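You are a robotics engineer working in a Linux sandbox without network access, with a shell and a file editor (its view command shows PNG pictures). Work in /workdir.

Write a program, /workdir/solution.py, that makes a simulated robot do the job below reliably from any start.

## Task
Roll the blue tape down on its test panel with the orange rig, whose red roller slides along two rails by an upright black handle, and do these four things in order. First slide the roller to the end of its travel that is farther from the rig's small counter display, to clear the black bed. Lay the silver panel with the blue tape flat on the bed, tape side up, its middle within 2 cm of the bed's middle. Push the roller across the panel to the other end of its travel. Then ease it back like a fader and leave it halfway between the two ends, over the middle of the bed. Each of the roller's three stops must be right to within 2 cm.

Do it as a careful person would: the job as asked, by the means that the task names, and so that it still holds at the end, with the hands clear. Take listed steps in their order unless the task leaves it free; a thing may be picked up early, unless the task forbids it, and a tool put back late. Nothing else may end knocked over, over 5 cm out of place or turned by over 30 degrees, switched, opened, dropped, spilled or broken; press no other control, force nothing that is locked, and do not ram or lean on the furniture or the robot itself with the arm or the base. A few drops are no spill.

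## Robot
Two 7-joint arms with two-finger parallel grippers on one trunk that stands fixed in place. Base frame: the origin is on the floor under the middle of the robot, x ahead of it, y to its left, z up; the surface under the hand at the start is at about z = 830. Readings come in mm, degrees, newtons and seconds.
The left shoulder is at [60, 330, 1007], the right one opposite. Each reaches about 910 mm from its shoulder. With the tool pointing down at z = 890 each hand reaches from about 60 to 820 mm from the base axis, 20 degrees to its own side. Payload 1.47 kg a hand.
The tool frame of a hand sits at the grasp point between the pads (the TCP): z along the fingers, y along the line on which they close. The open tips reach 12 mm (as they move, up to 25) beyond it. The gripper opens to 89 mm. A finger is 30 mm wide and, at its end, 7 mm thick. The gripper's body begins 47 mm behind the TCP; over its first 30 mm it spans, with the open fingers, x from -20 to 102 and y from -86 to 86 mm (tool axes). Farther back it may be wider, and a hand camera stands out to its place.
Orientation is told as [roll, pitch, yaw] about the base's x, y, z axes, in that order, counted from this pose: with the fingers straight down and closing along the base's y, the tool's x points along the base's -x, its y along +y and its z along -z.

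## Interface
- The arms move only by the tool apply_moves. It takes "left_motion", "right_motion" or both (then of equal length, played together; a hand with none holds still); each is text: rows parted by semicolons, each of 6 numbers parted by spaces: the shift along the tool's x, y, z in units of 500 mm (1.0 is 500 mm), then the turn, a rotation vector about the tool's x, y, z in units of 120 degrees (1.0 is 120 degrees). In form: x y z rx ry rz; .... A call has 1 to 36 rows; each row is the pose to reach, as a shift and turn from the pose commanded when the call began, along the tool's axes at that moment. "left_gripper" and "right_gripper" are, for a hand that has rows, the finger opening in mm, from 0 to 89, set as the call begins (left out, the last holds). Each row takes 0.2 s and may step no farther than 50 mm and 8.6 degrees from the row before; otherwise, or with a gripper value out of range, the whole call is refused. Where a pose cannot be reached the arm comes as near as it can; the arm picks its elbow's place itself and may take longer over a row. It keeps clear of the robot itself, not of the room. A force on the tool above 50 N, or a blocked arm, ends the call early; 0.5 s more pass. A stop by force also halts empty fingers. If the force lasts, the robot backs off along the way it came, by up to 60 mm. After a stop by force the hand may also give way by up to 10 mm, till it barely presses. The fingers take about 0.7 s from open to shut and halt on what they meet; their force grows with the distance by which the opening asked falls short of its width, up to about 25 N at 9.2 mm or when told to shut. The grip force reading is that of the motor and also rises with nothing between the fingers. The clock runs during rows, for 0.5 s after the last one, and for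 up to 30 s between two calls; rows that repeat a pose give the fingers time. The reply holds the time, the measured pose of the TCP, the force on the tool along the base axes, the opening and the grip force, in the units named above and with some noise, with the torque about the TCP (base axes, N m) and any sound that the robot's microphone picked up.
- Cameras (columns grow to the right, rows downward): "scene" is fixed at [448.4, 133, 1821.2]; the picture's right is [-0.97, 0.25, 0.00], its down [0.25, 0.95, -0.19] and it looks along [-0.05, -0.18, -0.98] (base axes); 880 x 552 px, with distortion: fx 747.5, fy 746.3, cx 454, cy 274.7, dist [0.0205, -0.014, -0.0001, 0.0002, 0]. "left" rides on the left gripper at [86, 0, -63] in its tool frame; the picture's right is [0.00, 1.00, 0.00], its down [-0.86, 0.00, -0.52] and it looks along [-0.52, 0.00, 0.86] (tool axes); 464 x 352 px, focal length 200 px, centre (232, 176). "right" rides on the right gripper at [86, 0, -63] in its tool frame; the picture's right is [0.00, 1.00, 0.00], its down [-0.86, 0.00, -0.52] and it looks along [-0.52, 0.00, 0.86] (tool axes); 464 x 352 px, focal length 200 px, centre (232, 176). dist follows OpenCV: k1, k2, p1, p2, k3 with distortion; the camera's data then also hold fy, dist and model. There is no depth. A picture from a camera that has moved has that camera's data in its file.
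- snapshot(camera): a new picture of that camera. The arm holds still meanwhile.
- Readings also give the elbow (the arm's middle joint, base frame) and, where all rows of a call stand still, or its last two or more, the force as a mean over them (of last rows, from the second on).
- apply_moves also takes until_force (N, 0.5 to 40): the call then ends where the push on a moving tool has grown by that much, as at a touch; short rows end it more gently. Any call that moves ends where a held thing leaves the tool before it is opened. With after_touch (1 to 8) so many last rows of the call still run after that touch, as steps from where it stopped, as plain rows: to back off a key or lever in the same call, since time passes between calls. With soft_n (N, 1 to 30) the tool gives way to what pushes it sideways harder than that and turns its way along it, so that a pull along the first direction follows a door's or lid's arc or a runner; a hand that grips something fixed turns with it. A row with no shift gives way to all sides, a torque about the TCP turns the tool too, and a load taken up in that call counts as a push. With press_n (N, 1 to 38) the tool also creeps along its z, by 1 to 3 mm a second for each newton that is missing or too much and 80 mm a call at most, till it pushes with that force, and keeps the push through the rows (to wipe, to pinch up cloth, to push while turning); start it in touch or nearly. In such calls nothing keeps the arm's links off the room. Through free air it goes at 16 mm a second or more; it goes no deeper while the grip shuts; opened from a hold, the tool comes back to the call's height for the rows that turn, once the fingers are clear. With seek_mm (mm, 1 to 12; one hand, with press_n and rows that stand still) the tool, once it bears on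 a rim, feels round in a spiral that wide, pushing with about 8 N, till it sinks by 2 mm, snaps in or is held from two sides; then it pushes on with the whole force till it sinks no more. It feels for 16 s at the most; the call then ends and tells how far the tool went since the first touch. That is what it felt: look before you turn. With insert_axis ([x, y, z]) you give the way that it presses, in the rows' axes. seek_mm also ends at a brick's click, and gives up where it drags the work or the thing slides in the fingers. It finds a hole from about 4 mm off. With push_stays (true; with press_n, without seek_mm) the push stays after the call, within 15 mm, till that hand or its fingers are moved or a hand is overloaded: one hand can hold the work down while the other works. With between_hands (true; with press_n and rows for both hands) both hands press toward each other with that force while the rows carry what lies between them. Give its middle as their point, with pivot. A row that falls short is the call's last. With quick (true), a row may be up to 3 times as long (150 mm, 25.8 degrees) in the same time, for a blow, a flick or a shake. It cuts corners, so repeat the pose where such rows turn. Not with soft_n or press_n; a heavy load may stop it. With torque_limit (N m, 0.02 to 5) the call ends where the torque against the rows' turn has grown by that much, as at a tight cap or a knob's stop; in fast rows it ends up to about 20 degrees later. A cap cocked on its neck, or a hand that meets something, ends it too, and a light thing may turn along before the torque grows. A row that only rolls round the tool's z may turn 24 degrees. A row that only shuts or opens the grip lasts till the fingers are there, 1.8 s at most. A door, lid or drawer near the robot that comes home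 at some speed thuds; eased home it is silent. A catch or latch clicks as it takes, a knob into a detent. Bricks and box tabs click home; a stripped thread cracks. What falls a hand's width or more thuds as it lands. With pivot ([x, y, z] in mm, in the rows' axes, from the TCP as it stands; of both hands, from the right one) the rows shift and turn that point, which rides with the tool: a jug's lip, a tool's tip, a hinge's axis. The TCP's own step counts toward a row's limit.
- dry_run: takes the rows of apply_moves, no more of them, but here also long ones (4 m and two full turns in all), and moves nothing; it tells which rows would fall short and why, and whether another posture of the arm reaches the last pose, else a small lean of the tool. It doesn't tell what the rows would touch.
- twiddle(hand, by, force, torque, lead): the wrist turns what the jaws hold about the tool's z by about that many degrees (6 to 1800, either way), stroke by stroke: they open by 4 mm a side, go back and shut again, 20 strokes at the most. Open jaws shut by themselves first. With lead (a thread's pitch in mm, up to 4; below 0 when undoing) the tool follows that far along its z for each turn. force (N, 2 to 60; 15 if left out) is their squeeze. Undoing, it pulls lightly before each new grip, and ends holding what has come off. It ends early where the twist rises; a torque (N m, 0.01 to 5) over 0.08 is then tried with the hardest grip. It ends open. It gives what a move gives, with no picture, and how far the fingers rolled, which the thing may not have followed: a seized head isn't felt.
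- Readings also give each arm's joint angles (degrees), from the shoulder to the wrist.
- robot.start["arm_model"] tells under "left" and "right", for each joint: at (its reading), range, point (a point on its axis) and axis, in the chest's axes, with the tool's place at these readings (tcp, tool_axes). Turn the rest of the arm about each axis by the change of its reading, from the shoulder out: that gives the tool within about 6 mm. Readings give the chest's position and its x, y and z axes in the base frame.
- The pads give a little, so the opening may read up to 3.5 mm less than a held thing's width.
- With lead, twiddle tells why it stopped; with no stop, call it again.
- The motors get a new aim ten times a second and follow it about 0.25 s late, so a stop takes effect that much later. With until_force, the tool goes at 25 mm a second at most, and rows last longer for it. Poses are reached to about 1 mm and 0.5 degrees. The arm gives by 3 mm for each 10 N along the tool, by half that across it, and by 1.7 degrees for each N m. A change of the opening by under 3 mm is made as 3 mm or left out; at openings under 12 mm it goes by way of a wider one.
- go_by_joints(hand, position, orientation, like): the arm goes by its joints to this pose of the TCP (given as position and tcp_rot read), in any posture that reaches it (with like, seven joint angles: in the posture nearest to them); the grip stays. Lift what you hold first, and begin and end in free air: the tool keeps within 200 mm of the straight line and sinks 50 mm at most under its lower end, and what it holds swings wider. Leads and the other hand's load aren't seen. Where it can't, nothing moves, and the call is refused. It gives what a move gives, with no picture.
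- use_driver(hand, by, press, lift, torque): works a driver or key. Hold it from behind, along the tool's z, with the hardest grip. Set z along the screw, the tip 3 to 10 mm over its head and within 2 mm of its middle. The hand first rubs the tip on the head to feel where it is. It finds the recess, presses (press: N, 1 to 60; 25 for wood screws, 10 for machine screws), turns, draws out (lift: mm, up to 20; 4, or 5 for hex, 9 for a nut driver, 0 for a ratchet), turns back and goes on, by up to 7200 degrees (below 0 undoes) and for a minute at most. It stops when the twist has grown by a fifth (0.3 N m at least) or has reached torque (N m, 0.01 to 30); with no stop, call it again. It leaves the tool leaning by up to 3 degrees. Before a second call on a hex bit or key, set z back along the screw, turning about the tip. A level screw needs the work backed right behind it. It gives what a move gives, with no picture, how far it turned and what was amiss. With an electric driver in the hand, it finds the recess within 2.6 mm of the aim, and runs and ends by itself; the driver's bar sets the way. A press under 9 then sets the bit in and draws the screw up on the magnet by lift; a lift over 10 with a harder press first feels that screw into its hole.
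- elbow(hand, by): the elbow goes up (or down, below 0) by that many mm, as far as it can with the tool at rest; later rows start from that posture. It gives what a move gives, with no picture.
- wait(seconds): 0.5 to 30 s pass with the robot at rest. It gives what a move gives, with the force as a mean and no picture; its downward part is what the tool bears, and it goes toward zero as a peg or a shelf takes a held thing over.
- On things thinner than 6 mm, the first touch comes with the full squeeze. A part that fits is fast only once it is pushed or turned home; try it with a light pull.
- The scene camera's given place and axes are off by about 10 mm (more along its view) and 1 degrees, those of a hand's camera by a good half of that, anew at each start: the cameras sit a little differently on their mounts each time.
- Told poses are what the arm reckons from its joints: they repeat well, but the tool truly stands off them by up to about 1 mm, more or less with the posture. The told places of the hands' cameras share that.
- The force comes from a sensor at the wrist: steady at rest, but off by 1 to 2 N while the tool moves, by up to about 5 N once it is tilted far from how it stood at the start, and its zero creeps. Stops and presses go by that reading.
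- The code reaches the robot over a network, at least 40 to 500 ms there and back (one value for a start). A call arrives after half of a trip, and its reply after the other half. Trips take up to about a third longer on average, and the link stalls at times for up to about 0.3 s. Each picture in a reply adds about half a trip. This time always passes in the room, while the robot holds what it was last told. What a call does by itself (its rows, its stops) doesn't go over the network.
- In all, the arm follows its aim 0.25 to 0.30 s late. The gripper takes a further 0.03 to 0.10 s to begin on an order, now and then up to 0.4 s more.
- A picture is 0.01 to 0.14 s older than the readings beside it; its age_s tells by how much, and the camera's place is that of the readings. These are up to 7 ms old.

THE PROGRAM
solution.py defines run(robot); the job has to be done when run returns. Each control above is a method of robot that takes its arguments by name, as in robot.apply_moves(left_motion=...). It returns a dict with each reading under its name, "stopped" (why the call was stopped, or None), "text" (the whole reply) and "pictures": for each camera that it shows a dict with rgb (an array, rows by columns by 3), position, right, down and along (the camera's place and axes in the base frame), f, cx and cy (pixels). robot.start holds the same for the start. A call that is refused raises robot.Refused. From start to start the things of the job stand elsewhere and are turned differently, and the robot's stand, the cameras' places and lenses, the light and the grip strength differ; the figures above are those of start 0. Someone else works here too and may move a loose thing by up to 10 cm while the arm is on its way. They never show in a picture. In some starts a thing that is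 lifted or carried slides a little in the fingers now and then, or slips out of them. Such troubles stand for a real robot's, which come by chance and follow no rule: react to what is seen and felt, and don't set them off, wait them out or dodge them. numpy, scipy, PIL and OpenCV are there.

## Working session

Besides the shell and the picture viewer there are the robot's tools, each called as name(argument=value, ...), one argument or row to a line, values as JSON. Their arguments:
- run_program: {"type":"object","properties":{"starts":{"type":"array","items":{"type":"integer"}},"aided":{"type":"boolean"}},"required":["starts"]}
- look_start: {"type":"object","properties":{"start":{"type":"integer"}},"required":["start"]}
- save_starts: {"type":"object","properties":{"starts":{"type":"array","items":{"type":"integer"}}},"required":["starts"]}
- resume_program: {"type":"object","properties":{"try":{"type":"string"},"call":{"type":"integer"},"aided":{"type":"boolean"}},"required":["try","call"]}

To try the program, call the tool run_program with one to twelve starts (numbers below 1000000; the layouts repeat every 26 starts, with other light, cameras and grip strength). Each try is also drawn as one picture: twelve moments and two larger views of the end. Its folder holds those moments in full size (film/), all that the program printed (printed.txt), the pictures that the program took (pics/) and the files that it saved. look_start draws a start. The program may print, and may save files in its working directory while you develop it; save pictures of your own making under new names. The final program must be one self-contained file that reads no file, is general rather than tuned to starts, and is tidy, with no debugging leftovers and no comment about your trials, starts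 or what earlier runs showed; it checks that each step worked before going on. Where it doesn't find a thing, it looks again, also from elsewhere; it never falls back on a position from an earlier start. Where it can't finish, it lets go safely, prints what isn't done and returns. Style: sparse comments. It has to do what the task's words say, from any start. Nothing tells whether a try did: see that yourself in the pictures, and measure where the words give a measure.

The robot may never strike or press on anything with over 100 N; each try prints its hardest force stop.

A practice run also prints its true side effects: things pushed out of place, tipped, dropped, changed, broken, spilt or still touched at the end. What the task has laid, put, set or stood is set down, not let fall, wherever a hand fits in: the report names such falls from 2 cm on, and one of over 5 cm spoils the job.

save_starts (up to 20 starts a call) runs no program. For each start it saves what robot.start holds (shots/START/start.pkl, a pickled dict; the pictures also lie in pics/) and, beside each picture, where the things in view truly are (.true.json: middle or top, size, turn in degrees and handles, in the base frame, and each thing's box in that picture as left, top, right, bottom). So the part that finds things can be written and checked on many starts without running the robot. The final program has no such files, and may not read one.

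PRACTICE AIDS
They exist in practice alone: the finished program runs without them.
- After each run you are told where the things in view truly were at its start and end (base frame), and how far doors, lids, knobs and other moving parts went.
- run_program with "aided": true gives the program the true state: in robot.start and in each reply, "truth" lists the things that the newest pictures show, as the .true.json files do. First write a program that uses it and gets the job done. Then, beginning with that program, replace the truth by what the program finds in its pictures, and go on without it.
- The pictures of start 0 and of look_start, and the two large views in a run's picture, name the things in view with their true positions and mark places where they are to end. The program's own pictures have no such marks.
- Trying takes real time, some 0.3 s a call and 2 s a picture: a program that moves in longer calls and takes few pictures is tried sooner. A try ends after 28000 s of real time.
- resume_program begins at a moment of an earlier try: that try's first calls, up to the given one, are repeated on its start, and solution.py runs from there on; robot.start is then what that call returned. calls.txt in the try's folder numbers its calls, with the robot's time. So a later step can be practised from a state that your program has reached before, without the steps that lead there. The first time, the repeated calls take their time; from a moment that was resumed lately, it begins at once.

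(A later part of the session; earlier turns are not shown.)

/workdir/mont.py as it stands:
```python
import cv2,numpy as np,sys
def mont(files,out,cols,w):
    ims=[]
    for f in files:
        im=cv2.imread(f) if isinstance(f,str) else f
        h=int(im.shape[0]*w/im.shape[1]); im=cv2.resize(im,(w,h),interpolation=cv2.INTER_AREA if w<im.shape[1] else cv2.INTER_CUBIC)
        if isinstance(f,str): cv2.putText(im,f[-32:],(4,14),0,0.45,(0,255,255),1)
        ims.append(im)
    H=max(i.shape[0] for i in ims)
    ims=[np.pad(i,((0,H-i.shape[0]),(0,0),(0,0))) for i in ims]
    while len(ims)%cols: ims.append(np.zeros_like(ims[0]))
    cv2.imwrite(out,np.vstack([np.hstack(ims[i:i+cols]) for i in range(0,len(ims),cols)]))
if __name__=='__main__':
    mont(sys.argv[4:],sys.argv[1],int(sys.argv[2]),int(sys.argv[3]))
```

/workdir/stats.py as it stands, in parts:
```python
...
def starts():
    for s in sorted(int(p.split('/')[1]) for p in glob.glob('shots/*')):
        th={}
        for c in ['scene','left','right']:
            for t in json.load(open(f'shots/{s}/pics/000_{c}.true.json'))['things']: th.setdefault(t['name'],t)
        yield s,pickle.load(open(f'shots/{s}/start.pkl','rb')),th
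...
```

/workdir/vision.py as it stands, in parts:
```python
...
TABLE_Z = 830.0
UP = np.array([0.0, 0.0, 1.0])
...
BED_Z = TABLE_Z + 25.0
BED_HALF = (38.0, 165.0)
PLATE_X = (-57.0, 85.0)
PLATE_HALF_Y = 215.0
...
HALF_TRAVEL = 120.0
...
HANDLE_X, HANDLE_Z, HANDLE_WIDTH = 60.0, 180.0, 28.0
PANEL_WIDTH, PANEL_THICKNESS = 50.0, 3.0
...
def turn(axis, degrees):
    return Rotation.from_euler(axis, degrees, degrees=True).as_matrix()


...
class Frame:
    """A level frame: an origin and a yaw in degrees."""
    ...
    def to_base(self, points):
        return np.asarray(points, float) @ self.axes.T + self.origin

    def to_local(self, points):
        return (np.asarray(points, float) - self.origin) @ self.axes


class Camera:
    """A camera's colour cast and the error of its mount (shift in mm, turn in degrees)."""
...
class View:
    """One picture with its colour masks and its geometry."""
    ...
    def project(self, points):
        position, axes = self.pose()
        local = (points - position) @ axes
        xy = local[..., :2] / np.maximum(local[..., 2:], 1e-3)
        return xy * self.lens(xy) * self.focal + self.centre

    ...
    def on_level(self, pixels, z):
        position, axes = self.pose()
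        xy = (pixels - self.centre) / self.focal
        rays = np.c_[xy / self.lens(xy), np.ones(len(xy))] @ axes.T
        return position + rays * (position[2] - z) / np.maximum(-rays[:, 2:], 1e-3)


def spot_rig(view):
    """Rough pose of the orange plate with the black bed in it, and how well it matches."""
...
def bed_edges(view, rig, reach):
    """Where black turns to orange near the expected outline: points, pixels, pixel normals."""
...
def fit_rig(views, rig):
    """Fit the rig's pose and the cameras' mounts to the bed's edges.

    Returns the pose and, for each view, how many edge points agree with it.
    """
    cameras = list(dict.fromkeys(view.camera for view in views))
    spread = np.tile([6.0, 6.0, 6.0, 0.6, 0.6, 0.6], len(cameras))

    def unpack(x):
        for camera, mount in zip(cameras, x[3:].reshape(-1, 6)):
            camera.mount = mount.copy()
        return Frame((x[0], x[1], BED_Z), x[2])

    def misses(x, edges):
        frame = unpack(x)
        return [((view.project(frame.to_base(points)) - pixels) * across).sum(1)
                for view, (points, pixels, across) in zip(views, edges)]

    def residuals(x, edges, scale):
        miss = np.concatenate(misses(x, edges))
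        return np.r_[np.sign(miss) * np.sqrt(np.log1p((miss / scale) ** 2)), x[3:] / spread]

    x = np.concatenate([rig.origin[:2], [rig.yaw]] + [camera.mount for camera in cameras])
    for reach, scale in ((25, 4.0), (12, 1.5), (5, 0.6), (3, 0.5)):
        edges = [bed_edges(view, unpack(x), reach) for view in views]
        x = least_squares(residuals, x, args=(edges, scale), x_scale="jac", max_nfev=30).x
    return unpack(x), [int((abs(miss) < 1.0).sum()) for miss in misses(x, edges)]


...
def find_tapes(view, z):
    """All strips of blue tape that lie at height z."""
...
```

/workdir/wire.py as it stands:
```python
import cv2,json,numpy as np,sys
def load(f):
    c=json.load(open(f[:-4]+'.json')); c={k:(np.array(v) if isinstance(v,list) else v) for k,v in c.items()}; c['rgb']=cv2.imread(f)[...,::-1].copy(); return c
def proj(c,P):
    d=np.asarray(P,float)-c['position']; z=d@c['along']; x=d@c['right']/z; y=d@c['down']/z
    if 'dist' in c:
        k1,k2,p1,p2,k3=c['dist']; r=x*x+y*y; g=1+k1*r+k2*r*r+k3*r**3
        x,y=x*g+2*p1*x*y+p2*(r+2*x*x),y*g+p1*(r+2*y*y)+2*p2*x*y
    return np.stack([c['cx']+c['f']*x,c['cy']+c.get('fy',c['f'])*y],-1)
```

```bash
cd /workdir; cat > t2.py <<'E'
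import glob,pickle,json,vision
from vision import *
from wire import load
from stats import starts
np.set_printoptions(suppress=True,linewidth=200,precision=2)
TH={s:(st,th) for s,st,th in starts()}
for s,(st,th) in TH.items():
    if st['right_joint angles'][0]<30 or st['left_joint angles'][6]>0 or st['right_joint angles'][6]>0 or st['left_joint angles'][0]<0: print(s,st['left_joint angles'],st['right_joint angles'],st['right_position'])
def runviews(d):
    V={}
    for h in ['left','right']:
        fs=sorted(glob.glob(f'{d}/pics/*_{h}.png')); ps=[load(f) for f in fs]; c=Camera(ps[0]); V[h]=[View(c,p) for p in ps]
    return V
for s in [4,17,11,108,121,135]:
    V=runviews(f'runs/008_start{s}'); th=TH[s][1]
    bed=np.array(th['roll-down rig bed']['top']);pn=np.array(th['taped test panel']['centre'])
    views=V['left'][:4]+V['right']
    rig,n=fit_rig(views,Frame(bed,0))
    edges=[bed_edges(v,rig,5) for v in views]; cams=[V['left'][0].camera,V['right'][0].camera]
    def res(x):
        cams[0].mount=x[:6];cams[1].mount=x[6:12]; r=[]
        for v,(P,q,a) in zip(views,edges):
            P=P.copy(); lx=abs(abs(P[:,0])-BED_HALF[0])<1e-6
            P[lx,0]+=np.sign(P[lx,0])*x[12]; P[~lx,1]+=np.sign(P[~lx,1])*x[13]; P+=x[14:17]
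            r.append(((v.project(P+bed)+x[17:19]-q)*a).sum(1))
        return np.r_[np.concatenate(r),x[17:19]*.5]
    r=least_squares(res,np.r_[cams[0].mount,cams[1].mount,np.zeros(7)],loss='cauchy',f_scale=.3)
    print(s,(rig.origin-bed)[:2],n,'dims',r.x[12:14],'shift',r.x[14:17],'pp',r.x[17:],'mad',np.median(abs(r.fun)).round(3),r.x[:12])
E
python3 t2.py
```

```text
108 [38.1, -13.8, 4.2, 80.4, 1.1, 113.4, -137.4] [-24.2, -12.6, -21.5, 95.4, -4.5, 96.5, 134.4] [317.3, -636.9, 1171.6]
4 [0.29 0.77] [65, 97, 83, 52, 100, 86, 70, 58] dims [1.44 3.63] shift [ 0.59 -1.34 -4.86] pp [-1.48 -0.29] mad 0.123 [-7.8  -1.    1.84  0.   -0.89 -0.17  0.1  -3.58  1.99 -0.08 -0.37  0.25]
17 [-2.2   1.44] [63, 98, 97, 47, 100, 88, 69, 43] dims [1.9  4.19] shift [-0.81 -0.29 -4.28] pp [ 0.39 -0.49] mad 0.108 [-3.3  -1.8   9.55 -0.11  0.39 -0.16 -6.85 -6.04 -2.07  0.48  0.66  0.57]
11 [-1.11  0.05] [67, 99, 91, 46, 101, 99, 98, 92] dims [1.53 3.97] shift [-0.44 -0.89 -1.63] pp [-0.86 -0.07] mad 0.116 [-1.49  9.51 10.57 -0.01  0.02  0.46  5.1   5.62  0.83  0.17 -0.49 -0.82]
108 [-0.24  1.35] [67, 95, 91, 47, 51, 99, 100, 89] dims [1.32 3.31] shift [ 0.65 -0.25 -1.82] pp [-0.23 -0.63] mad 0.123 [-3.01  2.1  -8.77  0.21  0.31 -0.29 -0.8   1.98 -6.75  0.33  0.24 -0.01]
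121 [-1.29  0.98] [66, 97, 100, 53, 100, 87, 70, 79] dims [1.59 3.78] shift [-0.6  -1.22 -3.45] pp [-0.36 -0.38] mad 0.143 [ 2.31  1.82 19.69  0.32  1.13 -0.03  3.54  3.22  5.42 -0.54 -0.66  0.49]
135 [-0.59  0.27] [65, 98, 100, 53, 81, 100, 96, 96] dims [1.43 3.19] shift [ 0.31 -0.76 -2.28] pp [-0.29  0.07] mad 0.112 [-0.63  6.2  18.38 -0.24  1.19 -0.09  2.03  2.19 -4.7   0.12  0.06  0.51]
```

```bash
cd /workdir; sed -i 's/BED_HALF = (38.0, 165.0)/BED_HALF = (39.5, 168.5)/' vision.py; cat > t2.py <<'E'
import glob,pickle,json,vision
from vision import *
from wire import load
from stats import starts
from mont import mont
np.set_printoptions(suppress=True,linewidth=200,precision=2)
TH={s:(st,th) for s,st,th in starts()}
def runviews(d):
    V={}
    for h in ['left','right']:
        fs=sorted(glob.glob(f'{d}/pics/*_{h}.png')); ps=[load(f) for f in fs]; c=Camera(ps[0]); V[h]=[View(c,p) for p in ps]
        for v,p in zip(V[h],ps): v.rgb=p['rgb']
    return V
if __name__=='__main__':
  for s in [4,17,11,108,121,135]:
    V=runviews(f'runs/008_start{s}'); th=TH[s][1]
    bed=np.array(th['roll-down rig bed']['top']);pn=np.array(th['taped test panel']['centre'])
    views=V['left'][:4]+V['right']
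    rig,n=fit_rig(views,Frame(bed,0))
    tp=[[np.r_[(f.origin-pn)[:2],f.yaw].round(1).tolist() for f in find_tapes(v,833)] for v in V['left'][4:]]
    sz=[cv2.minAreaRect(v.on_level(np.argwhere(v.blue[:250,150:320])[:,::-1]+(150,0),833)[:,:2].astype(np.float32))[1] for v in V['left'][4:]]
    edges=[bed_edges(v,rig,5) for v in views]; cams=[V['left'][0].camera,V['right'][0].camera]
    if s==121:
        ims=[]
        for v,(P,q,a) in zip(views,edges):
            im=cv2.resize(v.rgb[...,::-1].copy(),None,fx=2,fy=2,interpolation=cv2.INTER_CUBIC); m=((v.project(rig.to_base(P))-q)*a).sum(1)
            for qq,mm in zip(q,m): cv2.circle(im,tuple(((qq+.5)*2).astype(int)),2,(0,255,0) if abs(mm)<1 else (255,0,255),-1)
            ims.append(im)
        mont(ims[:4],'my/m1.png',2,928)
    def res(x):
        cams[0].mount=x[:6];cams[1].mount=x[6:12]; r=[]
        for v,(P,q,a) in zip(views,edges):
            P=P.copy(); lx=abs(abs(P[:,0])-BED_HALF[0])<1e-6
            P[lx,0]+=np.sign(P[lx,0])*x[12]; P[~lx,1]+=np.sign(P[~lx,1])*x[13]; P+=x[14:17]
            r.append(((v.project(P+bed)+x[17:19]-q)*a).sum(1))
        return np.r_[np.concatenate(r),x[17:19]*.5]
    m0=np.r_[cams[0].mount,cams[1].mount]
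    r=least_squares(res,np.r_[m0,np.zeros(7)],loss='cauchy',f_scale=.3)
    print(s,(rig.origin-bed)[:2],n,'dims',r.x[12:14],'shift',r.x[14:17],'pp',r.x[17:],'mad',np.median(abs(r.fun)).round(3),tp,np.round(sz,1).tolist())
E
python3 t2.py
```

```text
4 [-0.01 -0.3 ] [97, 98, 90, 52, 100, 100, 70, 89] dims [-0.07  0.14] shift [ 0.58 -1.33 -4.83] pp [-1.47 -0.29] mad 0.12 [[[1.1, 0.9, 0.8]], [[1.8, 0.1, 1.0]]] [[24.3, 119.9], [24.7, 121.5]]
17 [-1.75 -0.66] [94, 98, 80, 47, 100, 100, 100, 91] dims [0.4  0.67] shift [-0.78 -0.29 -4.31] pp [ 0.36 -0.55] mad 0.106 [[[0.0, 0.3, 1.0]], [[0.6, -0.7, 0.9]]] [[24.4, 119.9], [24.4, 114.9]]
11 [-0.73 -0.7 ] [97, 98, 98, 47, 100, 99, 100, 94] dims [0.03 0.49] shift [-0.43 -0.9  -1.57] pp [-0.9  -0.13] mad 0.123 [[[1.6, 1.7, 1.1]], [[1.6, 2.4, 1.1]]] [[24.7, 121.6], [24.9, 121.0]]
108 [0.12 0.06] [98, 98, 91, 49, 69, 99, 100, 89] dims [-0.08  0.28] shift [ 0.63 -0.19 -0.98] pp [ 0.16 -0.85] mad 0.125 [[[1.5, 0.1, 1.2]], [[2.2, -0.7, 1.0]]] [[24.2, 119.8], [24.4, 120.6]]
121 [-1.55 -0.92] [97, 97, 100, 50, 100, 100, 100, 92] dims [0.01 0.33] shift [-0.85 -1.31 -2.99] pp [-0.35 -0.41] mad 0.133 [[[0.7, -0.6, 0.9]], [[0.5, -0.9, 0.7]]] [[23.8, 119.9], [24.4, 112.9]]
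135 [-0.34 -0.82] [96, 97, 100, 54, 100, 100, 100, 95] dims [-0.07 -0.32] shift [ 0.31 -0.76 -2.26] pp [-0.29  0.04] mad 0.112 [[[2.3, -0.5, 1.1]], [[2.6, -0.4, 0.9]]] [[24.1, 120.1], [24.5, 121.4]]
```

View /workdir/my/m1.png

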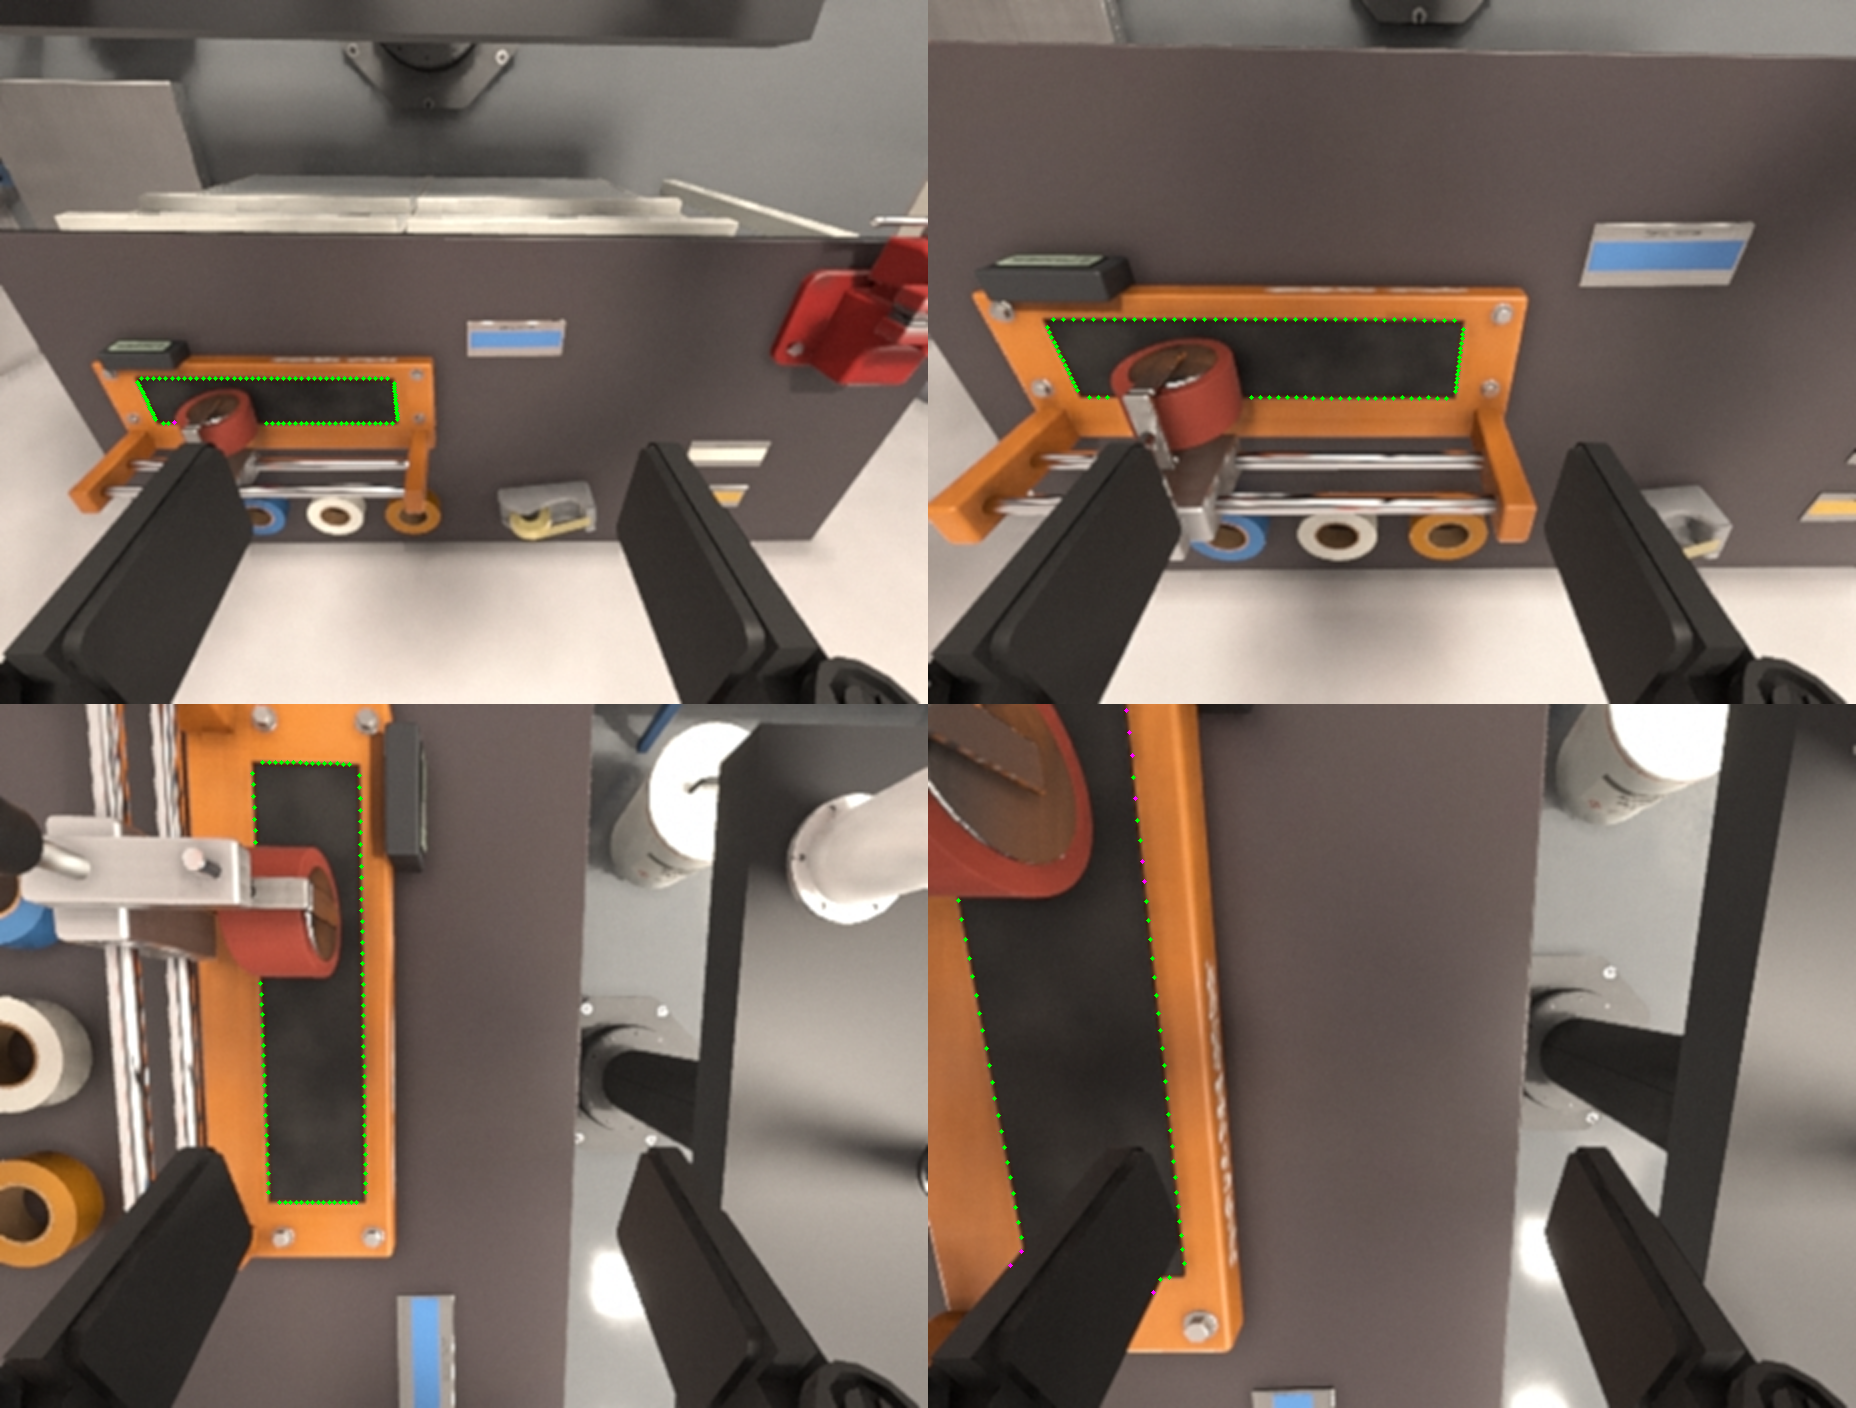

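```bash
cd /workdir; sed -i 's/BED_HALF = (39.5, 168.5)/BED_HALF = (39.6, 169.0)/; s/\[6.0, 6.0, 6.0, 0.6, 0.6, 0.6\]/[6.0, 6.0, 10.0, 0.6, 0.6, 0.6]/' vision.py
cat > motion.py <<'E'


class Unfinished(Exception):
    """The job cannot go on."""


def tip_reach(opening):
    """How far the finger tips stand beyond the TCP at this opening."""
    return np.interp(opening, (0, 30, 50, 60, 75, 89), (24.5, 25.2, 22.9, 21.2, 17.4, 12.3))


class Arm:
    def __init__(self, robot, side):
        self.robot, self.side = robot, side
        self.reading = robot.start
        self.camera = Camera(robot.start["pictures"][side])

    @property
    def position(self):
        return np.array(self.reading[self.side + "_position"], float)

    @property
    def axes(self):
        return turn("xyz", self.reading[self.side + "_tcp_rot"]) @ DOWN

    @property
    def opening(self):
        return self.reading[self.side + "_grip_width"]

    def look(self):
        return View(self.camera, self.robot.snapshot(camera=self.side)["pictures"][self.side])

    def move(self, position=None, axes=None, grip=None, step=40.0, hold=0, **options):
        """Go straight to a pose; tells whether the call was stopped on the way."""
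        shift = np.zeros(3) if position is None else (position - self.position) @ self.axes
        twist = np.zeros(3) if axes is None else (
            Rotation.from_matrix(self.axes.T @ axes).as_rotvec(degrees=True))
        count = max(1, np.linalg.norm(shift) / step, np.linalg.norm(twist) / min(8.0, step / 3))
        count = min(int(np.ceil(count)), 36 - hold)
        shares = np.minimum(np.arange(1, count + hold + 1) / count, 1.0)
        rows = np.outer(shares, np.r_[shift / 500, twist / 120])
        options[self.side + "_motion"] = ";".join(" ".join(f"{v:.6f}" for v in r) for r in rows)
        if grip is not None:
            options[self.side + "_gripper"] = grip
        self.reading = self.robot.apply_moves(**options)
        LOG(self, position, options)
        return bool(self.reading["stopped"])

    def reach(self, position, axes=None, **options):
        """Move through free air; tells whether the hand got there."""
        stopped = self.move(position, axes, **options)
        return not stopped and np.linalg.norm(self.position - position) < 5

    def set_grip(self, opening):
        self.move(grip=opening, hold=3)

    def go_home(self):
        """Go above the bench's near edge, in the posture that the job is worked from."""
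        position, joints = HOME[self.side]
        if self.position[2] < SAFE_Z:
            self.move(np.r_[self.position[:2], SAFE_Z])
        if abs(np.subtract(self.reading[self.side + "_joint angles"], joints)).max() > 130:
            try:
                self.reading = self.robot.go_by_joints(
                    hand=self.side, position=list(position), orientation=[0, 0, 0], like=joints)
            except self.robot.Refused:
                pass
        self.move(np.array(position), DOWN, grip=89)


class Job:
    def __init__(self, robot):
        self.robot = robot
        self.left, self.right = Arm(robot, "left"), Arm(robot, "right")
        self.scene = Camera(robot.start["pictures"]["scene"])
        self.views = [View(arm.camera, robot.start["pictures"][arm.side])
                      for arm in (self.left, self.right)]
        self.rig = None
        self.clear_end = None

    def look_from(self, arm, place, axes):
        arm.move(self.rig.to_base(place), self.rig.axes @ axes)
        return arm.look()

    def look_at_scene(self):
        return View(self.scene, self.robot.snapshot(camera="scene")["pictures"]["scene"])

    def sweep(self, arm):
        """Pictures of the bench from high up."""
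        side = 1 if arm is self.left else -1
        for x, y in ((350, 100), (450, 250), (350, 420)):
            arm.move(np.array([x, side * y, 1200.0]), DOWN)
            yield arm.look()
        arm.go_home()

    def spot(self):
        def pictures():
            yield from self.views
            yield self.look_at_scene()
            yield from self.sweep(self.right)
            yield from self.sweep(self.left)

        for view in pictures():
            score, rig = spot_rig(view)
            if score > 0.55:
                self.rig = rig
                return
        raise Unfinished("the rig was not found")

    def survey(self, arm, stations):
        """Measure the rig, and this hand's camera with it, from two sides."""
        fresh = []
        for place, axes in stations:
            fresh.append(self.look_from(arm, place, axes))
            if len(fresh) < 2:
                continue
            rig, support = fit_rig(self.views + fresh, self.rig)
            LOG("survey", rig.origin, rig.yaw, support, arm.camera.mount)
            if sum(count > 55 for count in support[-len(fresh):]) >= 2:
                self.rig = rig
                self.views += fresh
                return
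        raise Unfinished("the rig's bed could not be measured")

    def inspect(self, read, what):
        """What read makes of the rig as the right hand sees it, from one place after another."""
        for place in FRONT_VIEWS:
            result = read(self.look_from(self.right, place, DOWN), self.rig)
            LOG(what, result)
            if result is not None:
                return result
        raise Unfinished(f"{what} was not found")

    def find_rig(self):
        self.left.go_home()
        self.right.go_home()
        self.spot()
        self.survey(self.right, RIGHT_STATIONS)
        self.clear_end = -self.inspect(find_counter, "the counter")

    def push_handle(self, start, goal):
        arm, axes = self.right, self.rig.axes @ HANDLE_AXES
        grasp = self.rig.to_base((HANDLE_X, start, HANDLE_Z))
        if not arm.reach(grasp - 90 * axes[:, 2], axes, grip=80):
            raise Unfinished("the handle is out of reach")
        if arm.reach(grasp, axes, until_force=10):
            arm.set_grip(0)
            if abs(arm.opening - HANDLE_WIDTH) < 8:
                # At an end of the travel, aim past it and let the stop be felt.
                aim = goal + np.sign(goal) * 10
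                arm.move(self.rig.to_base((HANDLE_X, aim, HANDLE_Z)), axes, until_force=18)
                arm.move(hold=3)
            arm.set_grip(70)
        arm.move(arm.position - 90 * axes[:, 2], step=25)

    def slide_roller(self, goal):
        place = self.inspect(find_roller, "the roller")
        for _ in range(3):
            self.push_handle(place, goal)
            place = self.inspect(find_roller, "the roller")
            if abs(place - goal) < 8:
                return
        raise Unfinished(f"the roller stays {abs(place - goal):.0f} mm off its stop")

    def panel_in(self, view):
        """The blue-taped panel, lying on the bench or on the rig, in this view."""
        for z in (TABLE_Z, BED_Z):
            for strip in find_tapes(view, z + PANEL_THICKNESS):
                x, y, _ = self.rig.to_local(strip.origin)
                on_rig = PLATE_X[0] < x < PLATE_X[1] and abs(y) < PLATE_HALF_Y
                if on_rig == (z == BED_Z) and -230 < x < 300 and -300 < y < 700:
                    return strip
        return None

    def find_panel(self):
        for place, axes in PANEL_STATIONS:
            panel = self.panel_in(self.look_from(self.left, place, axes))
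            if panel is not None:
                LOG("panel", panel.origin, panel.yaw)
                return panel
        raise Unfinished("the panel with the blue tape was not found")

    def holds_panel(self):
        return abs(self.left.opening - PANEL_WIDTH) < 5

    def pick_panel(self, panel):
        """Pinch the panel by its long edges, finger tips just off the bench."""
        arm = self.left
        floor = panel.origin[2] - PANEL_THICKNESS
        level = floor + tip_reach(PINCH_OPENING)
        for height in (110, 15):
            axes = panel.axes @ ACROSS
            if not arm.reach(np.r_[panel.origin[:2], level + height], axes, grip=PINCH_OPENING):
                return False
            seen = self.panel_in(arm.look())
            if seen is None:
                return False
            LOG("panel", seen.origin, seen.yaw)
            if height < 50 and np.linalg.norm(seen.origin - panel.origin) > 12:
                return False
            panel = seen
        axes = panel.axes @ ACROSS
        arm.move(np.r_[panel.origin[:2], level + 7], axes, step=10)
        if not arm.move(np.r_[panel.origin[:2], level - 6], axes, step=4, until_force=3):
            return False
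        seen = self.panel_in(arm.look())
        if seen is None or np.linalg.norm(seen.origin - panel.origin) > 5:
            return False
        # The tips reach farther as the jaws close.
        arm.move(arm.position + UP * (tip_reach(PANEL_WIDTH) - tip_reach(PINCH_OPENING) + 0.3))
        arm.set_grip(0)
        return self.holds_panel()

    def carry(self, place, axes, step=20):
        return self.left.reach(self.rig.to_base(place), axes, step=step) and self.holds_panel()

    def put_panel_on_bed(self):
        """Carry the panel low, round the roller, and set it down near edge first.

        The hand leans toward the robot there, or its knuckle would meet the upper rail.
        """
        arm, depth = self.left, tip_reach(PANEL_WIDTH)
        upright = self.rig.axes @ ACROSS
        x, y, z = self.rig.to_local(arm.position)
        low = z + 10
        if not (self.carry((x, y, low), None, step=4)
                and self.carry((LANE_X, y, low), upright)
                and self.carry((LANE_X, 0, low), upright)):
            return
        held = find_tapes(arm.look(), arm.position[2] - depth + PANEL_THICKNESS)
        if not held:
            return
        along = self.rig.to_local(arm.position)[1] - self.rig.to_local(held[0].origin)[1]
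        LOG("held", self.rig.to_local(held[0].origin), held[0].yaw)
        lean = turn("y", -LEAN) @ ACROSS
        down = np.array([0, along, PANEL_WIDTH / 2 * np.sin(np.radians(LEAN))]) - lean[:, 2] * depth
        if not (self.carry((LANE_X, along, depth + 10), upright, step=10)
                and self.carry((-35, along, depth + 10), upright)
                and self.carry(down + (-15, 0, 8), self.rig.axes @ lean, step=10)):
            return
        arm.move(self.rig.to_base(down + (0, 0, 6)), self.rig.axes @ lean, until_force=5)
        arm.move(arm.position - 14 * UP, step=4, until_force=3)
        arm.set_grip(RELEASE_OPENING)

    def lift_left(self):
        """Let go of the panel, setting it down first, and rise clear of the rig."""
        arm = self.left
        if self.holds_panel():
            arm.move(arm.position - 50 * UP, step=4, until_force=3)
            arm.set_grip(RELEASE_OPENING)
        x, y, z = self.rig.to_local(arm.position)
        if abs(y) < PLATE_HALF_Y and x > -30 and z < 120:
            arm.move(self.rig.to_base((x - 8, y, z + 12)), step=6)
            x = -50
        arm.move(self.rig.to_base((x, y, max(z, 130))))

    def lay_panel(self):
        for _ in range(6):
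            panel = self.find_panel()
            x, y, z = self.rig.to_local(panel.origin)
            if z > 0 and np.hypot(x, y) < 10:
                return
            if z > 0:
                raise Unfinished("the panel lies off the bed's middle")
            if self.pick_panel(panel):
                self.put_panel_on_bed()
            self.lift_left()
        raise Unfinished("the panel could not be laid on the bed")


def run(robot):
    job = Job(robot)
    try:
        job.find_rig()
        job.slide_roller(job.clear_end * HALF_TRAVEL)
        job.right.go_home()
        job.survey(job.left, LEFT_STATIONS)
        job.lay_panel()
        job.left.go_home()
        job.slide_roller(-job.clear_end * HALF_TRAVEL)
        job.slide_roller(0.0)
    except Unfinished as reason:
        print("Not done:", reason)
E
cat > consts.py <<'E'

# Tool axes: fingers down and closing along y, the same closing along x, and for the handle.
DOWN = np.diag([-1.0, 1.0, -1.0])
ACROSS = turn("z", 90) @ DOWN
HANDLE_AXES = turn("y", -30) @ DOWN

SAFE_Z = 1110.0
HOME = {"left": ((360.0, 300.0, 1180.0), [30, -29, -15, 104, -7, 104, -163]),
        "right": ((330.0, -380.0, 1180.0), [55, -47, -31, 110, -24, 110, -156])}

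# Places to look from, in the rig's frame.
FRONT_VIEWS = [(-120, -20, 250), (-150, -90, 240), (-150, 50, 270)]
RIGHT_STATIONS = [((-110, -50, 260), turn("x", 25) @ turn("z", -80) @ DOWN),
                  ((-110, -20, 250), DOWN),
                  ((-130, -90, 290), turn("x", 15) @ turn("z", -60) @ DOWN),
                  ((-140, 30, 280), DOWN)]
LEFT_STATIONS = [((-110, 100, 250), DOWN),
                 ((-110, 60, 250), turn("x", -25) @ ACROSS),
                 ((-140, 110, 290), turn("x", -25) @ ACROSS),
                 ((-150, 140, 280), DOWN)]
PANEL_STATIONS = [((-130, 130, 250), turn("x", -15) @ ACROSS),
                  ((-100, 280, 250), turn("x", -10) @ ACROSS),
                  ((-150, 60, 250), turn("x", -25) @ ACROSS),
                  ((-120, 420, 280), ACROSS)]

LANE_X = -128.0
LEAN = 12.5
PINCH_OPENING, RELEASE_OPENING = 66.0, 58.0


def LOG(*a):
    with open("log.txt", "a") as f, np.printoptions(precision=1, suppress=True, linewidth=200):
        if isinstance(a[0], Arm):
            arm, r = a[0], a[0].reading
            print(r["t"], arm.side, a[1], "->", arm.position, r[arm.side + "_tcp_rot"], "F", r[arm.side + "_ft_force"], "w", arm.opening, "J", r[arm.side + "_joint angles"], r["stopped"], [l for l in r["text"].split("\n") if "sound" in l or "hear" in l], file=f)
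        else:
            print(*a, file=f)
E
cat vision.py consts.py motion.py > solution.py; python3 -c "import solution"
```

```text
(no output)
```

run_program(
  starts=[4,108,6],
)

```text
start 4: the program ran to its end; ended at 132 s after 74 calls; force stops 0; side effects: none; picture: runs/009_start4/film.png
truly, at the start (base frame, mm): roll-down rig handle middle [693.0, -180.0, 947.0], slid to 170.0 (shut 0.0, open 240.0); taped test panel middle [610.0, 212.0, 831.0], turned -89.0 degrees; roll-down rig bed top [630.0, -130.0, 855.0], turned -90.0 degrees; roll-down rig fork middle [630.0, -180.0, 937.0], slid to -0.0 (shut 0.0, open 12.0)
truly, at the end (base frame, mm): roll-down rig handle middle [693.0, -130.0, 947.0], slid to 120.0 (shut 0.0, open 240.0); taped test panel middle [629.0, -133.0, 856.0], turned -90.0 degrees; roll-down rig bed top [630.0, -130.0, 855.0], turned -90.0 degrees; roll-down rig fork middle [630.0, -130.0, 938.0], slid to 1.0 (shut 0.0, open 12.0); roll-down rig roller middle [630.0, -130.0, 898.0], turned to 107.0 degrees (shut 0.0, open 360.0)
truly, parts that move: roll-down rig handle slides from 0 (shut) to 240 (open) mm: 170 at the start, -0 to 240 on the way, 120 at the end; roll-down rig fork slides from 0 (shut) to 12 (open) mm: -0 at the start, -0 to 1 on the way, 1 at the end; roll-down rig roller turns from 0 (shut) to 360 (open) degrees: -0 at the start, -0 to 213.8 on the way, 107 at the end; second goods-in bench drawer slides from 0 (shut) to 360 (open) mm: 0 at the start, 0 to 0 on the way, 0 at the end; first goods-in bench drawer slides from 0 (shut) to 360 (open) mm: 0 at the start, 0 to 0 on the way, 0 at the end; bench vice jaw slides from 0 (shut) to 80 (open) mm: 0 at the start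, 0 to 0 on the way, 0 at the end

start 108: the program ran to its end; ended at 151 s after 75 calls; force stops 0; side effects: none; picture: runs/009_start108/film.png
truly, at the start (base frame, mm): roll-down rig handle middle [693.0, -180.0, 947.0], slid to 170.0 (shut 0.0, open 240.0); taped test panel middle [610.0, 212.0, 831.0], turned -89.0 degrees; roll-down rig bed top [630.0, -130.0, 855.0], turned -90.0 degrees
truly, at the end (base frame, mm): roll-down rig handle middle [693.0, -130.0, 947.0], slid to 120.2 (shut 0.0, open 240.0); taped test panel middle [630.0, -130.0, 856.0], turned -90.0 degrees; roll-down rig bed top [630.0, -130.0, 855.0], turned -90.0 degrees; roll-down rig fork middle [630.0, -130.0, 938.0], slid to 1.0 (shut 0.0, open 12.0); roll-down rig roller middle [630.0, -130.0, 898.0], turned to 110.3 degrees (shut 0.0, open 360.0); bench vice jaw middle [455.0, 630.0, 900.0], slid to 0.0 (shut 0.0, open 80.0); bench vice screw bar middle [380.0, 630.0, 876.0], turned to 0.0 degrees (shut 0.0, open 200.0); tape roll middle [870.0, -210.0, 842.0], turned -85.0 degrees
truly, parts that move: roll-down rig handle slides from 0 (shut) to 240 (open) mm: 170 at the start, -0 to 240 on the way, 120.2 at the end; bench vice jaw slides from 0 (shut) to 80 (open) mm: 0 at the start, 0 to 0 on the way, 0 at the end; bench vice screw bar turns from 0 (shut) to 200 (open) degrees: 0 at the start, 0 to 0 on the way, 0 at the end; roll-down rig fork slides from 0 (shut) to 12 (open) mm: -0 at the start, -0 to 1 on the way, 1 at the end; roll-down rig roller turns from 0 (shut) to 360 (open) degrees: -0 at the start, -0 to 212.6 on the way, 110.3 at the end; second goods-in bench drawer slides from 0 (shut) to 360 (open) mm: 0 at the start, 0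 to 0 on the way, 0 at the end; first goods-in bench drawer slides from 0 (shut) to 360 (open) mm: 0 at the start, 0 to 0 on the way, 0 at the end

start 6: the program ran to its end; ended at 120 s after 99 calls; force stops 0; side effects: none; picture: runs/009_start6/film.png
truly, at the start (base frame, mm): roll-down rig handle middle [593.0, -180.0, 947.0], slid to 170.0 (shut 0.0, open 240.0); taped test panel middle [445.0, 133.0, 831.0], turned -90.0 degrees; roll-down rig bed top [530.0, -130.0, 855.0], turned -90.0 degrees; roll-down rig fork middle [530.0, -180.0, 937.0], slid to -0.0 (shut 0.0, open 12.0); roll-down rig roller middle [530.0, -180.0, 897.0], turned to -0.0 degrees (shut 0.0, open 360.0)
truly, at the end (base frame, mm): roll-down rig handle middle [593.0, -10.0, 947.0], slid to -0.0 (shut 0.0, open 240.0); taped test panel middle [449.0, 132.0, 831.0], turned -96.0 degrees; roll-down rig bed top [530.0, -130.0, 855.0], turned -90.0 degrees; roll-down rig fork middle [530.0, -10.0, 937.0], slid to -0.0 (shut 0.0, open 12.0); roll-down rig roller middle [530.0, -10.0, 897.0], turned to -0.0 degrees (shut 0.0, open 360.0); first goods-in bench drawer middle [490.0, 275.0, 659.0], slid to 0.0 (shut 0.0, open 360.0); tape dispenser middle [750.0, 270.0, 866.0], turned -82.0 degrees; tape roll middle [770.0, 50.0, 842.0], turned -95.0 degrees; tape roll middle [770.0, -80.0, 842.0], turned -90.0 degrees; taped test panel middle [602.0, 500.0, 831.0], turned -90.0 degrees; second goods-in bench drawer middle [490.0, -175.0, 659.0], slid to 0.0 (shut 0.0, open 360.0)
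truly, parts that move: roll-down rig handle slides from 0 (shut) to 240 (open) mm: 170 at the start, -0 to 170.3 on the way, -0 at the end; roll-down rig fork slides from 0 (shut) to 12 (open) mm: -0 at the start, -0 to -0 on the way, -0 at the end; roll-down rig roller turns from 0 (shut) to 360 (open) degrees: -0 at the start, -0 to -0 on the way, -0 at the end; second goods-in bench drawer slides from 0 (shut) to 360 (open) mm: 0 at the start, 0 to 0 on the way, 0 at the end; first goods-in bench drawer slides from 0 (shut) to 360 (open) mm: 0 at the start, 0 to 0 on the way, 0 at the end
Not done: the panel could not be laid on the bed
```

```bash
cd /workdir; ls runs/009_start6; sed 's/ J \[[^]]*\]//' runs/009_start6/log.txt | cut -c1-200 | sed -n 1,50p; python3 mont.py my/m1.png 4 464 $(ls runs/009_start6/pics/*_left.png | sed -n 4,15p)
```

```text
calls.txt
film
film.png
log.txt
pics
printed.txt
solution.py
2.7 left [ 360.  300. 1180.] -> [ 359.7  299.1 1180.3] [0.0, 0.0, -0.3] F [-0.1, -0.2, 0.3] w 88.9 None []
4.6 right [ 330. -380. 1180.] -> [ 329.9 -380.3 1180.1] [0.2, -0.2, 0.0] F [0.1, 0.1, 0.3] w 88.9 None []
7.5 right [ 420. -190. 1115.] -> [ 420.2 -189.6 1113.9] [4.1, 24.5, -79.2] F [-0.1, -0.3, 0.6] w 88.9 None []
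10.5 right [ 420. -160. 1105.] -> [ 420.  -159.9 1105.3] [-0.1, -0.3, 0.0] F [0.1, -0.2, 0.2] w 88.9 None []
survey [ 530.4 -130.1  855. ] 0.13616320909279903 [98, 100, 100, 100] [-2.4 -2.5  3.6  0.1 -0.5 -0.1]
11.6 right [ 410.4 -150.4 1105. ] -> [ 409.6 -150.3 1105.2] [-0.1, 0.2, 0.2] F [-0.1, 0.0, 0.2] w 88.9 None []
the counter -1
12.6 right [ 410.4 -150.4 1105. ] -> [ 410.4 -150.3 1104. ] [0.0, -0.2, 0.2] F [-0.1, 0.0, 0.2] w 88.9 None []
the roller -50.0
14.2 right [ 545.5 -180.  1112.9] -> [ 545.7 -180.6 1113. ] [0.2, -29.4, -0.1] F [-0.2, 0.0, 0.0] w 80.1 None []
18.4 right [ 590.5 -179.9 1035. ] -> [ 591.1 -179.9 1034.6] [-0.2, -30.6, 0.4] F [-0.3, 0.1, 0.1] w 80.1 None []
20.5 right None -> [ 591.1 -179.9 1035.1] [-0.1, -30.7, 0.4] F [0.2, 0.0, 0.2] w 28.1 None []
28.3 right [ 590.1    0.1 1035. ] -> [ 591.6   -9.1 1034.9] [-0.3, -29.4, -0.3] F [-3.4, -13.0, 2.5] w 28.1 None []
29.7 right None -> [ 591.7   -9.1 1034.9] [-0.4, -29.4, -0.5] F [-4.2, -13.2, 3.0] w 28.1 None []
32.8 right None -> [ 591.6   -8.9 1034.9] [-0.3, -29.4, -0.5] F [0.0, -0.1, 0.2] w 69.7 None []
34.2 right [ 546.6   -9.  1112.8] -> [ 544.4   -0.5 1112.7] [0.0, -29.8, 0.0] F [-0.1, 0.7, -0.1] w 69.7 None []
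36.0 right [ 410.4 -150.4 1105. ] -> [ 410.8 -150.7 1105.3] [0.2, -0.3, 0.1] F [-0.3, 0.0, 0.1] w 69.7 None []
the roller 117.5
37.1 right [ 410.8 -150.7 1110. ] -> [ 411.  -151.1 1110.1] [0.1, -0.1, 0.1] F [-0.1, 0.3, -0.2] w 69.9 None []
39.1 right [ 330. -380. 1180.] -> [ 329.4 -380.5 1179.5] [0.2, -0.2, 0.1] F [-0.4, 0.4, 0.5] w 88.9 None []
42.3 left [ 420.1  -30.3 1105. ] -> [ 422.6  -28.3 1105.6] [0.0, 0.0, 0.2] F [0.0, 0.1, 0.2] w 88.9 None []
45.5 left [ 420.2  -70.3 1105. ] -> [ 420.3  -69.9 1105.6] [-0.1, 25.0, 90.3] F [-0.2, 0.1, 0.3] w 88.9 None []
survey [ 530.2 -130.6  855. ] -0.02855524265984146 [98, 100, 100, 100, 73, 90] [-5.7  5.8  4.5  0.2  1.   0.1]
46.9 left [ 400.2   -0.5 1105. ] -> [ 400.1   -0.4 1104.6] [0.1, 15.0, 90.1] F [0.0, -0.3, 0.3] w 88.9 None []
panel [445.1 136.5 833. ] 0.24900466203689575
49.7 left [445.1 136.5 959.7] -> [444.9 135.  959.2] [0.1, 0.0, 90.2] F [0.1, 0.1, 0.4] w 66.0 None []
panel [447.6 133.4 833. ] 0.36953505873680115
51.0 left [447.6 133.4 864.7] -> [447.2 133.5 865.1] [0.2, 0.0, 90.1] F [0.2, 0.3, 0.6] w 66.0 None []
panel [448.3 134.8 833. ] 0.5180088877677917
52.0 left [448.3 134.8 856.7] -> [449.2 134.3 856.6] [-0.4, 0.0, 90.7] F [0.1, -0.1, 0.4] w 66.0 None []
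53.4 left [448.3 134.8 843.7] -> [447.5 135.1 849.8] [-0.2, -0.1, 90.6] F [-0.1, 0.4, 1.4] w 66.0 stopped in row 4 (left hand): the force on the tool changed by as much as was asked; the commanded pos
54.5 left [447.5 135.1 853.3] -> [448.7 135.  853.3] [0.2, 0.0, 90.6] F [0.1, -0.2, 0.3] w 66.0 None []
56.5 left None -> [449.8 134.2 857.2] [0.0, 0.2, 90.5] F [-1.0, -0.2, 8.0] w 0.0 None []
57.6 left [449.8 134.2 985. ] -> [447.8 134.6 917.7] [0.2, 0.2, 90.6] F [0.1, 0.3, 0.1] w 0.0 stopped in row 3 (left hand): the held thing left the tool; the commanded pose is now the measured one []
60.2 left [ 400.2   -0.5 1105. ] -> [ 400.8    0.4 1104.7] [-0.1, 14.8, 89.9] F [-0.1, -0.2, 0.4] w 0.0 None []
62.6 left [ 430.3  149.5 1105. ] -> [ 429.9  148.3 1104.4] [0.2, 10.2, 89.9] F [-0.2, -0.3, 0.3] w 0.0 None []
panel [447.4 132.4 833. ] -1.665283203125
65.0 left [447.4 132.4 959.7] -> [448.2 134.1 960. ] [-0.2, 0.0, 88.4] F [0.2, 0.2, 0.5] w 66.0 None []
panel [449.6 132.7 833. ] -1.8241500854492188
66.4 left [449.6 132.7 864.7] -> [449.2 132.1 864.6] [-0.1, 0.0, 88.4] F [0.1, -0.1, 0.4] w 66.0 None []
panel [450.6 134.6 833. ] -1.869171142578125
67.4 left [450.6 134.6 856.7] -> [451.  134.9 857.2] [0.4, 0.1, 88.0] F [-0.2, -0.1, 0.6] w 66.0 None []
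68.8 left [450.6 134.6 843.7] -> [450.6 134.4 849.6] [-0.1, 0.0, 87.9] F [0.2, 0.3, 1.3] w 66.3 stopped in row 4 (left hand): the force on the tool changed by as much as was asked; the commanded pose 
69.8 left [450.6 134.4 853.1] -> [450.6 134.4 853.2] [-0.2, 0.0, 87.9] F [-0.1, -0.1, 0.3] w 66.0 None []
71.8 left None -> [450.5 133.5 857.1] [-0.2, 0.1, 87.8] F [-2.9, -0.2, 8.7] w 0.0 None []
72.8 left [450.5 133.5 985. ] -> [449.6 134.3 917.6] [-0.2, 0.1, 87.9] F [-0.2, 0.2, 0.1] w 0.0 stopped in row 3 (left hand): the held thing left the tool; the commanded pose is now the measured one [
74.7 left [ 400.2   -0.5 1105. ] -> [ 399.6   -1.  1104.9] [-0.1, 14.8, 90.1] F [-0.1, -0.2, 0.2] w 0.0 None []
panel [447.3 129.4 833. ] -2.1794281005859375
76.8 left [447.3 129.4 959.7] -> [448.2 129.5 959.5] [0.3, 0.2, 87.9] F [0.0, 0.1, 0.5] w 66.0 None []
panel [451.1 132.1 833. ] -3.7285995483398438
```

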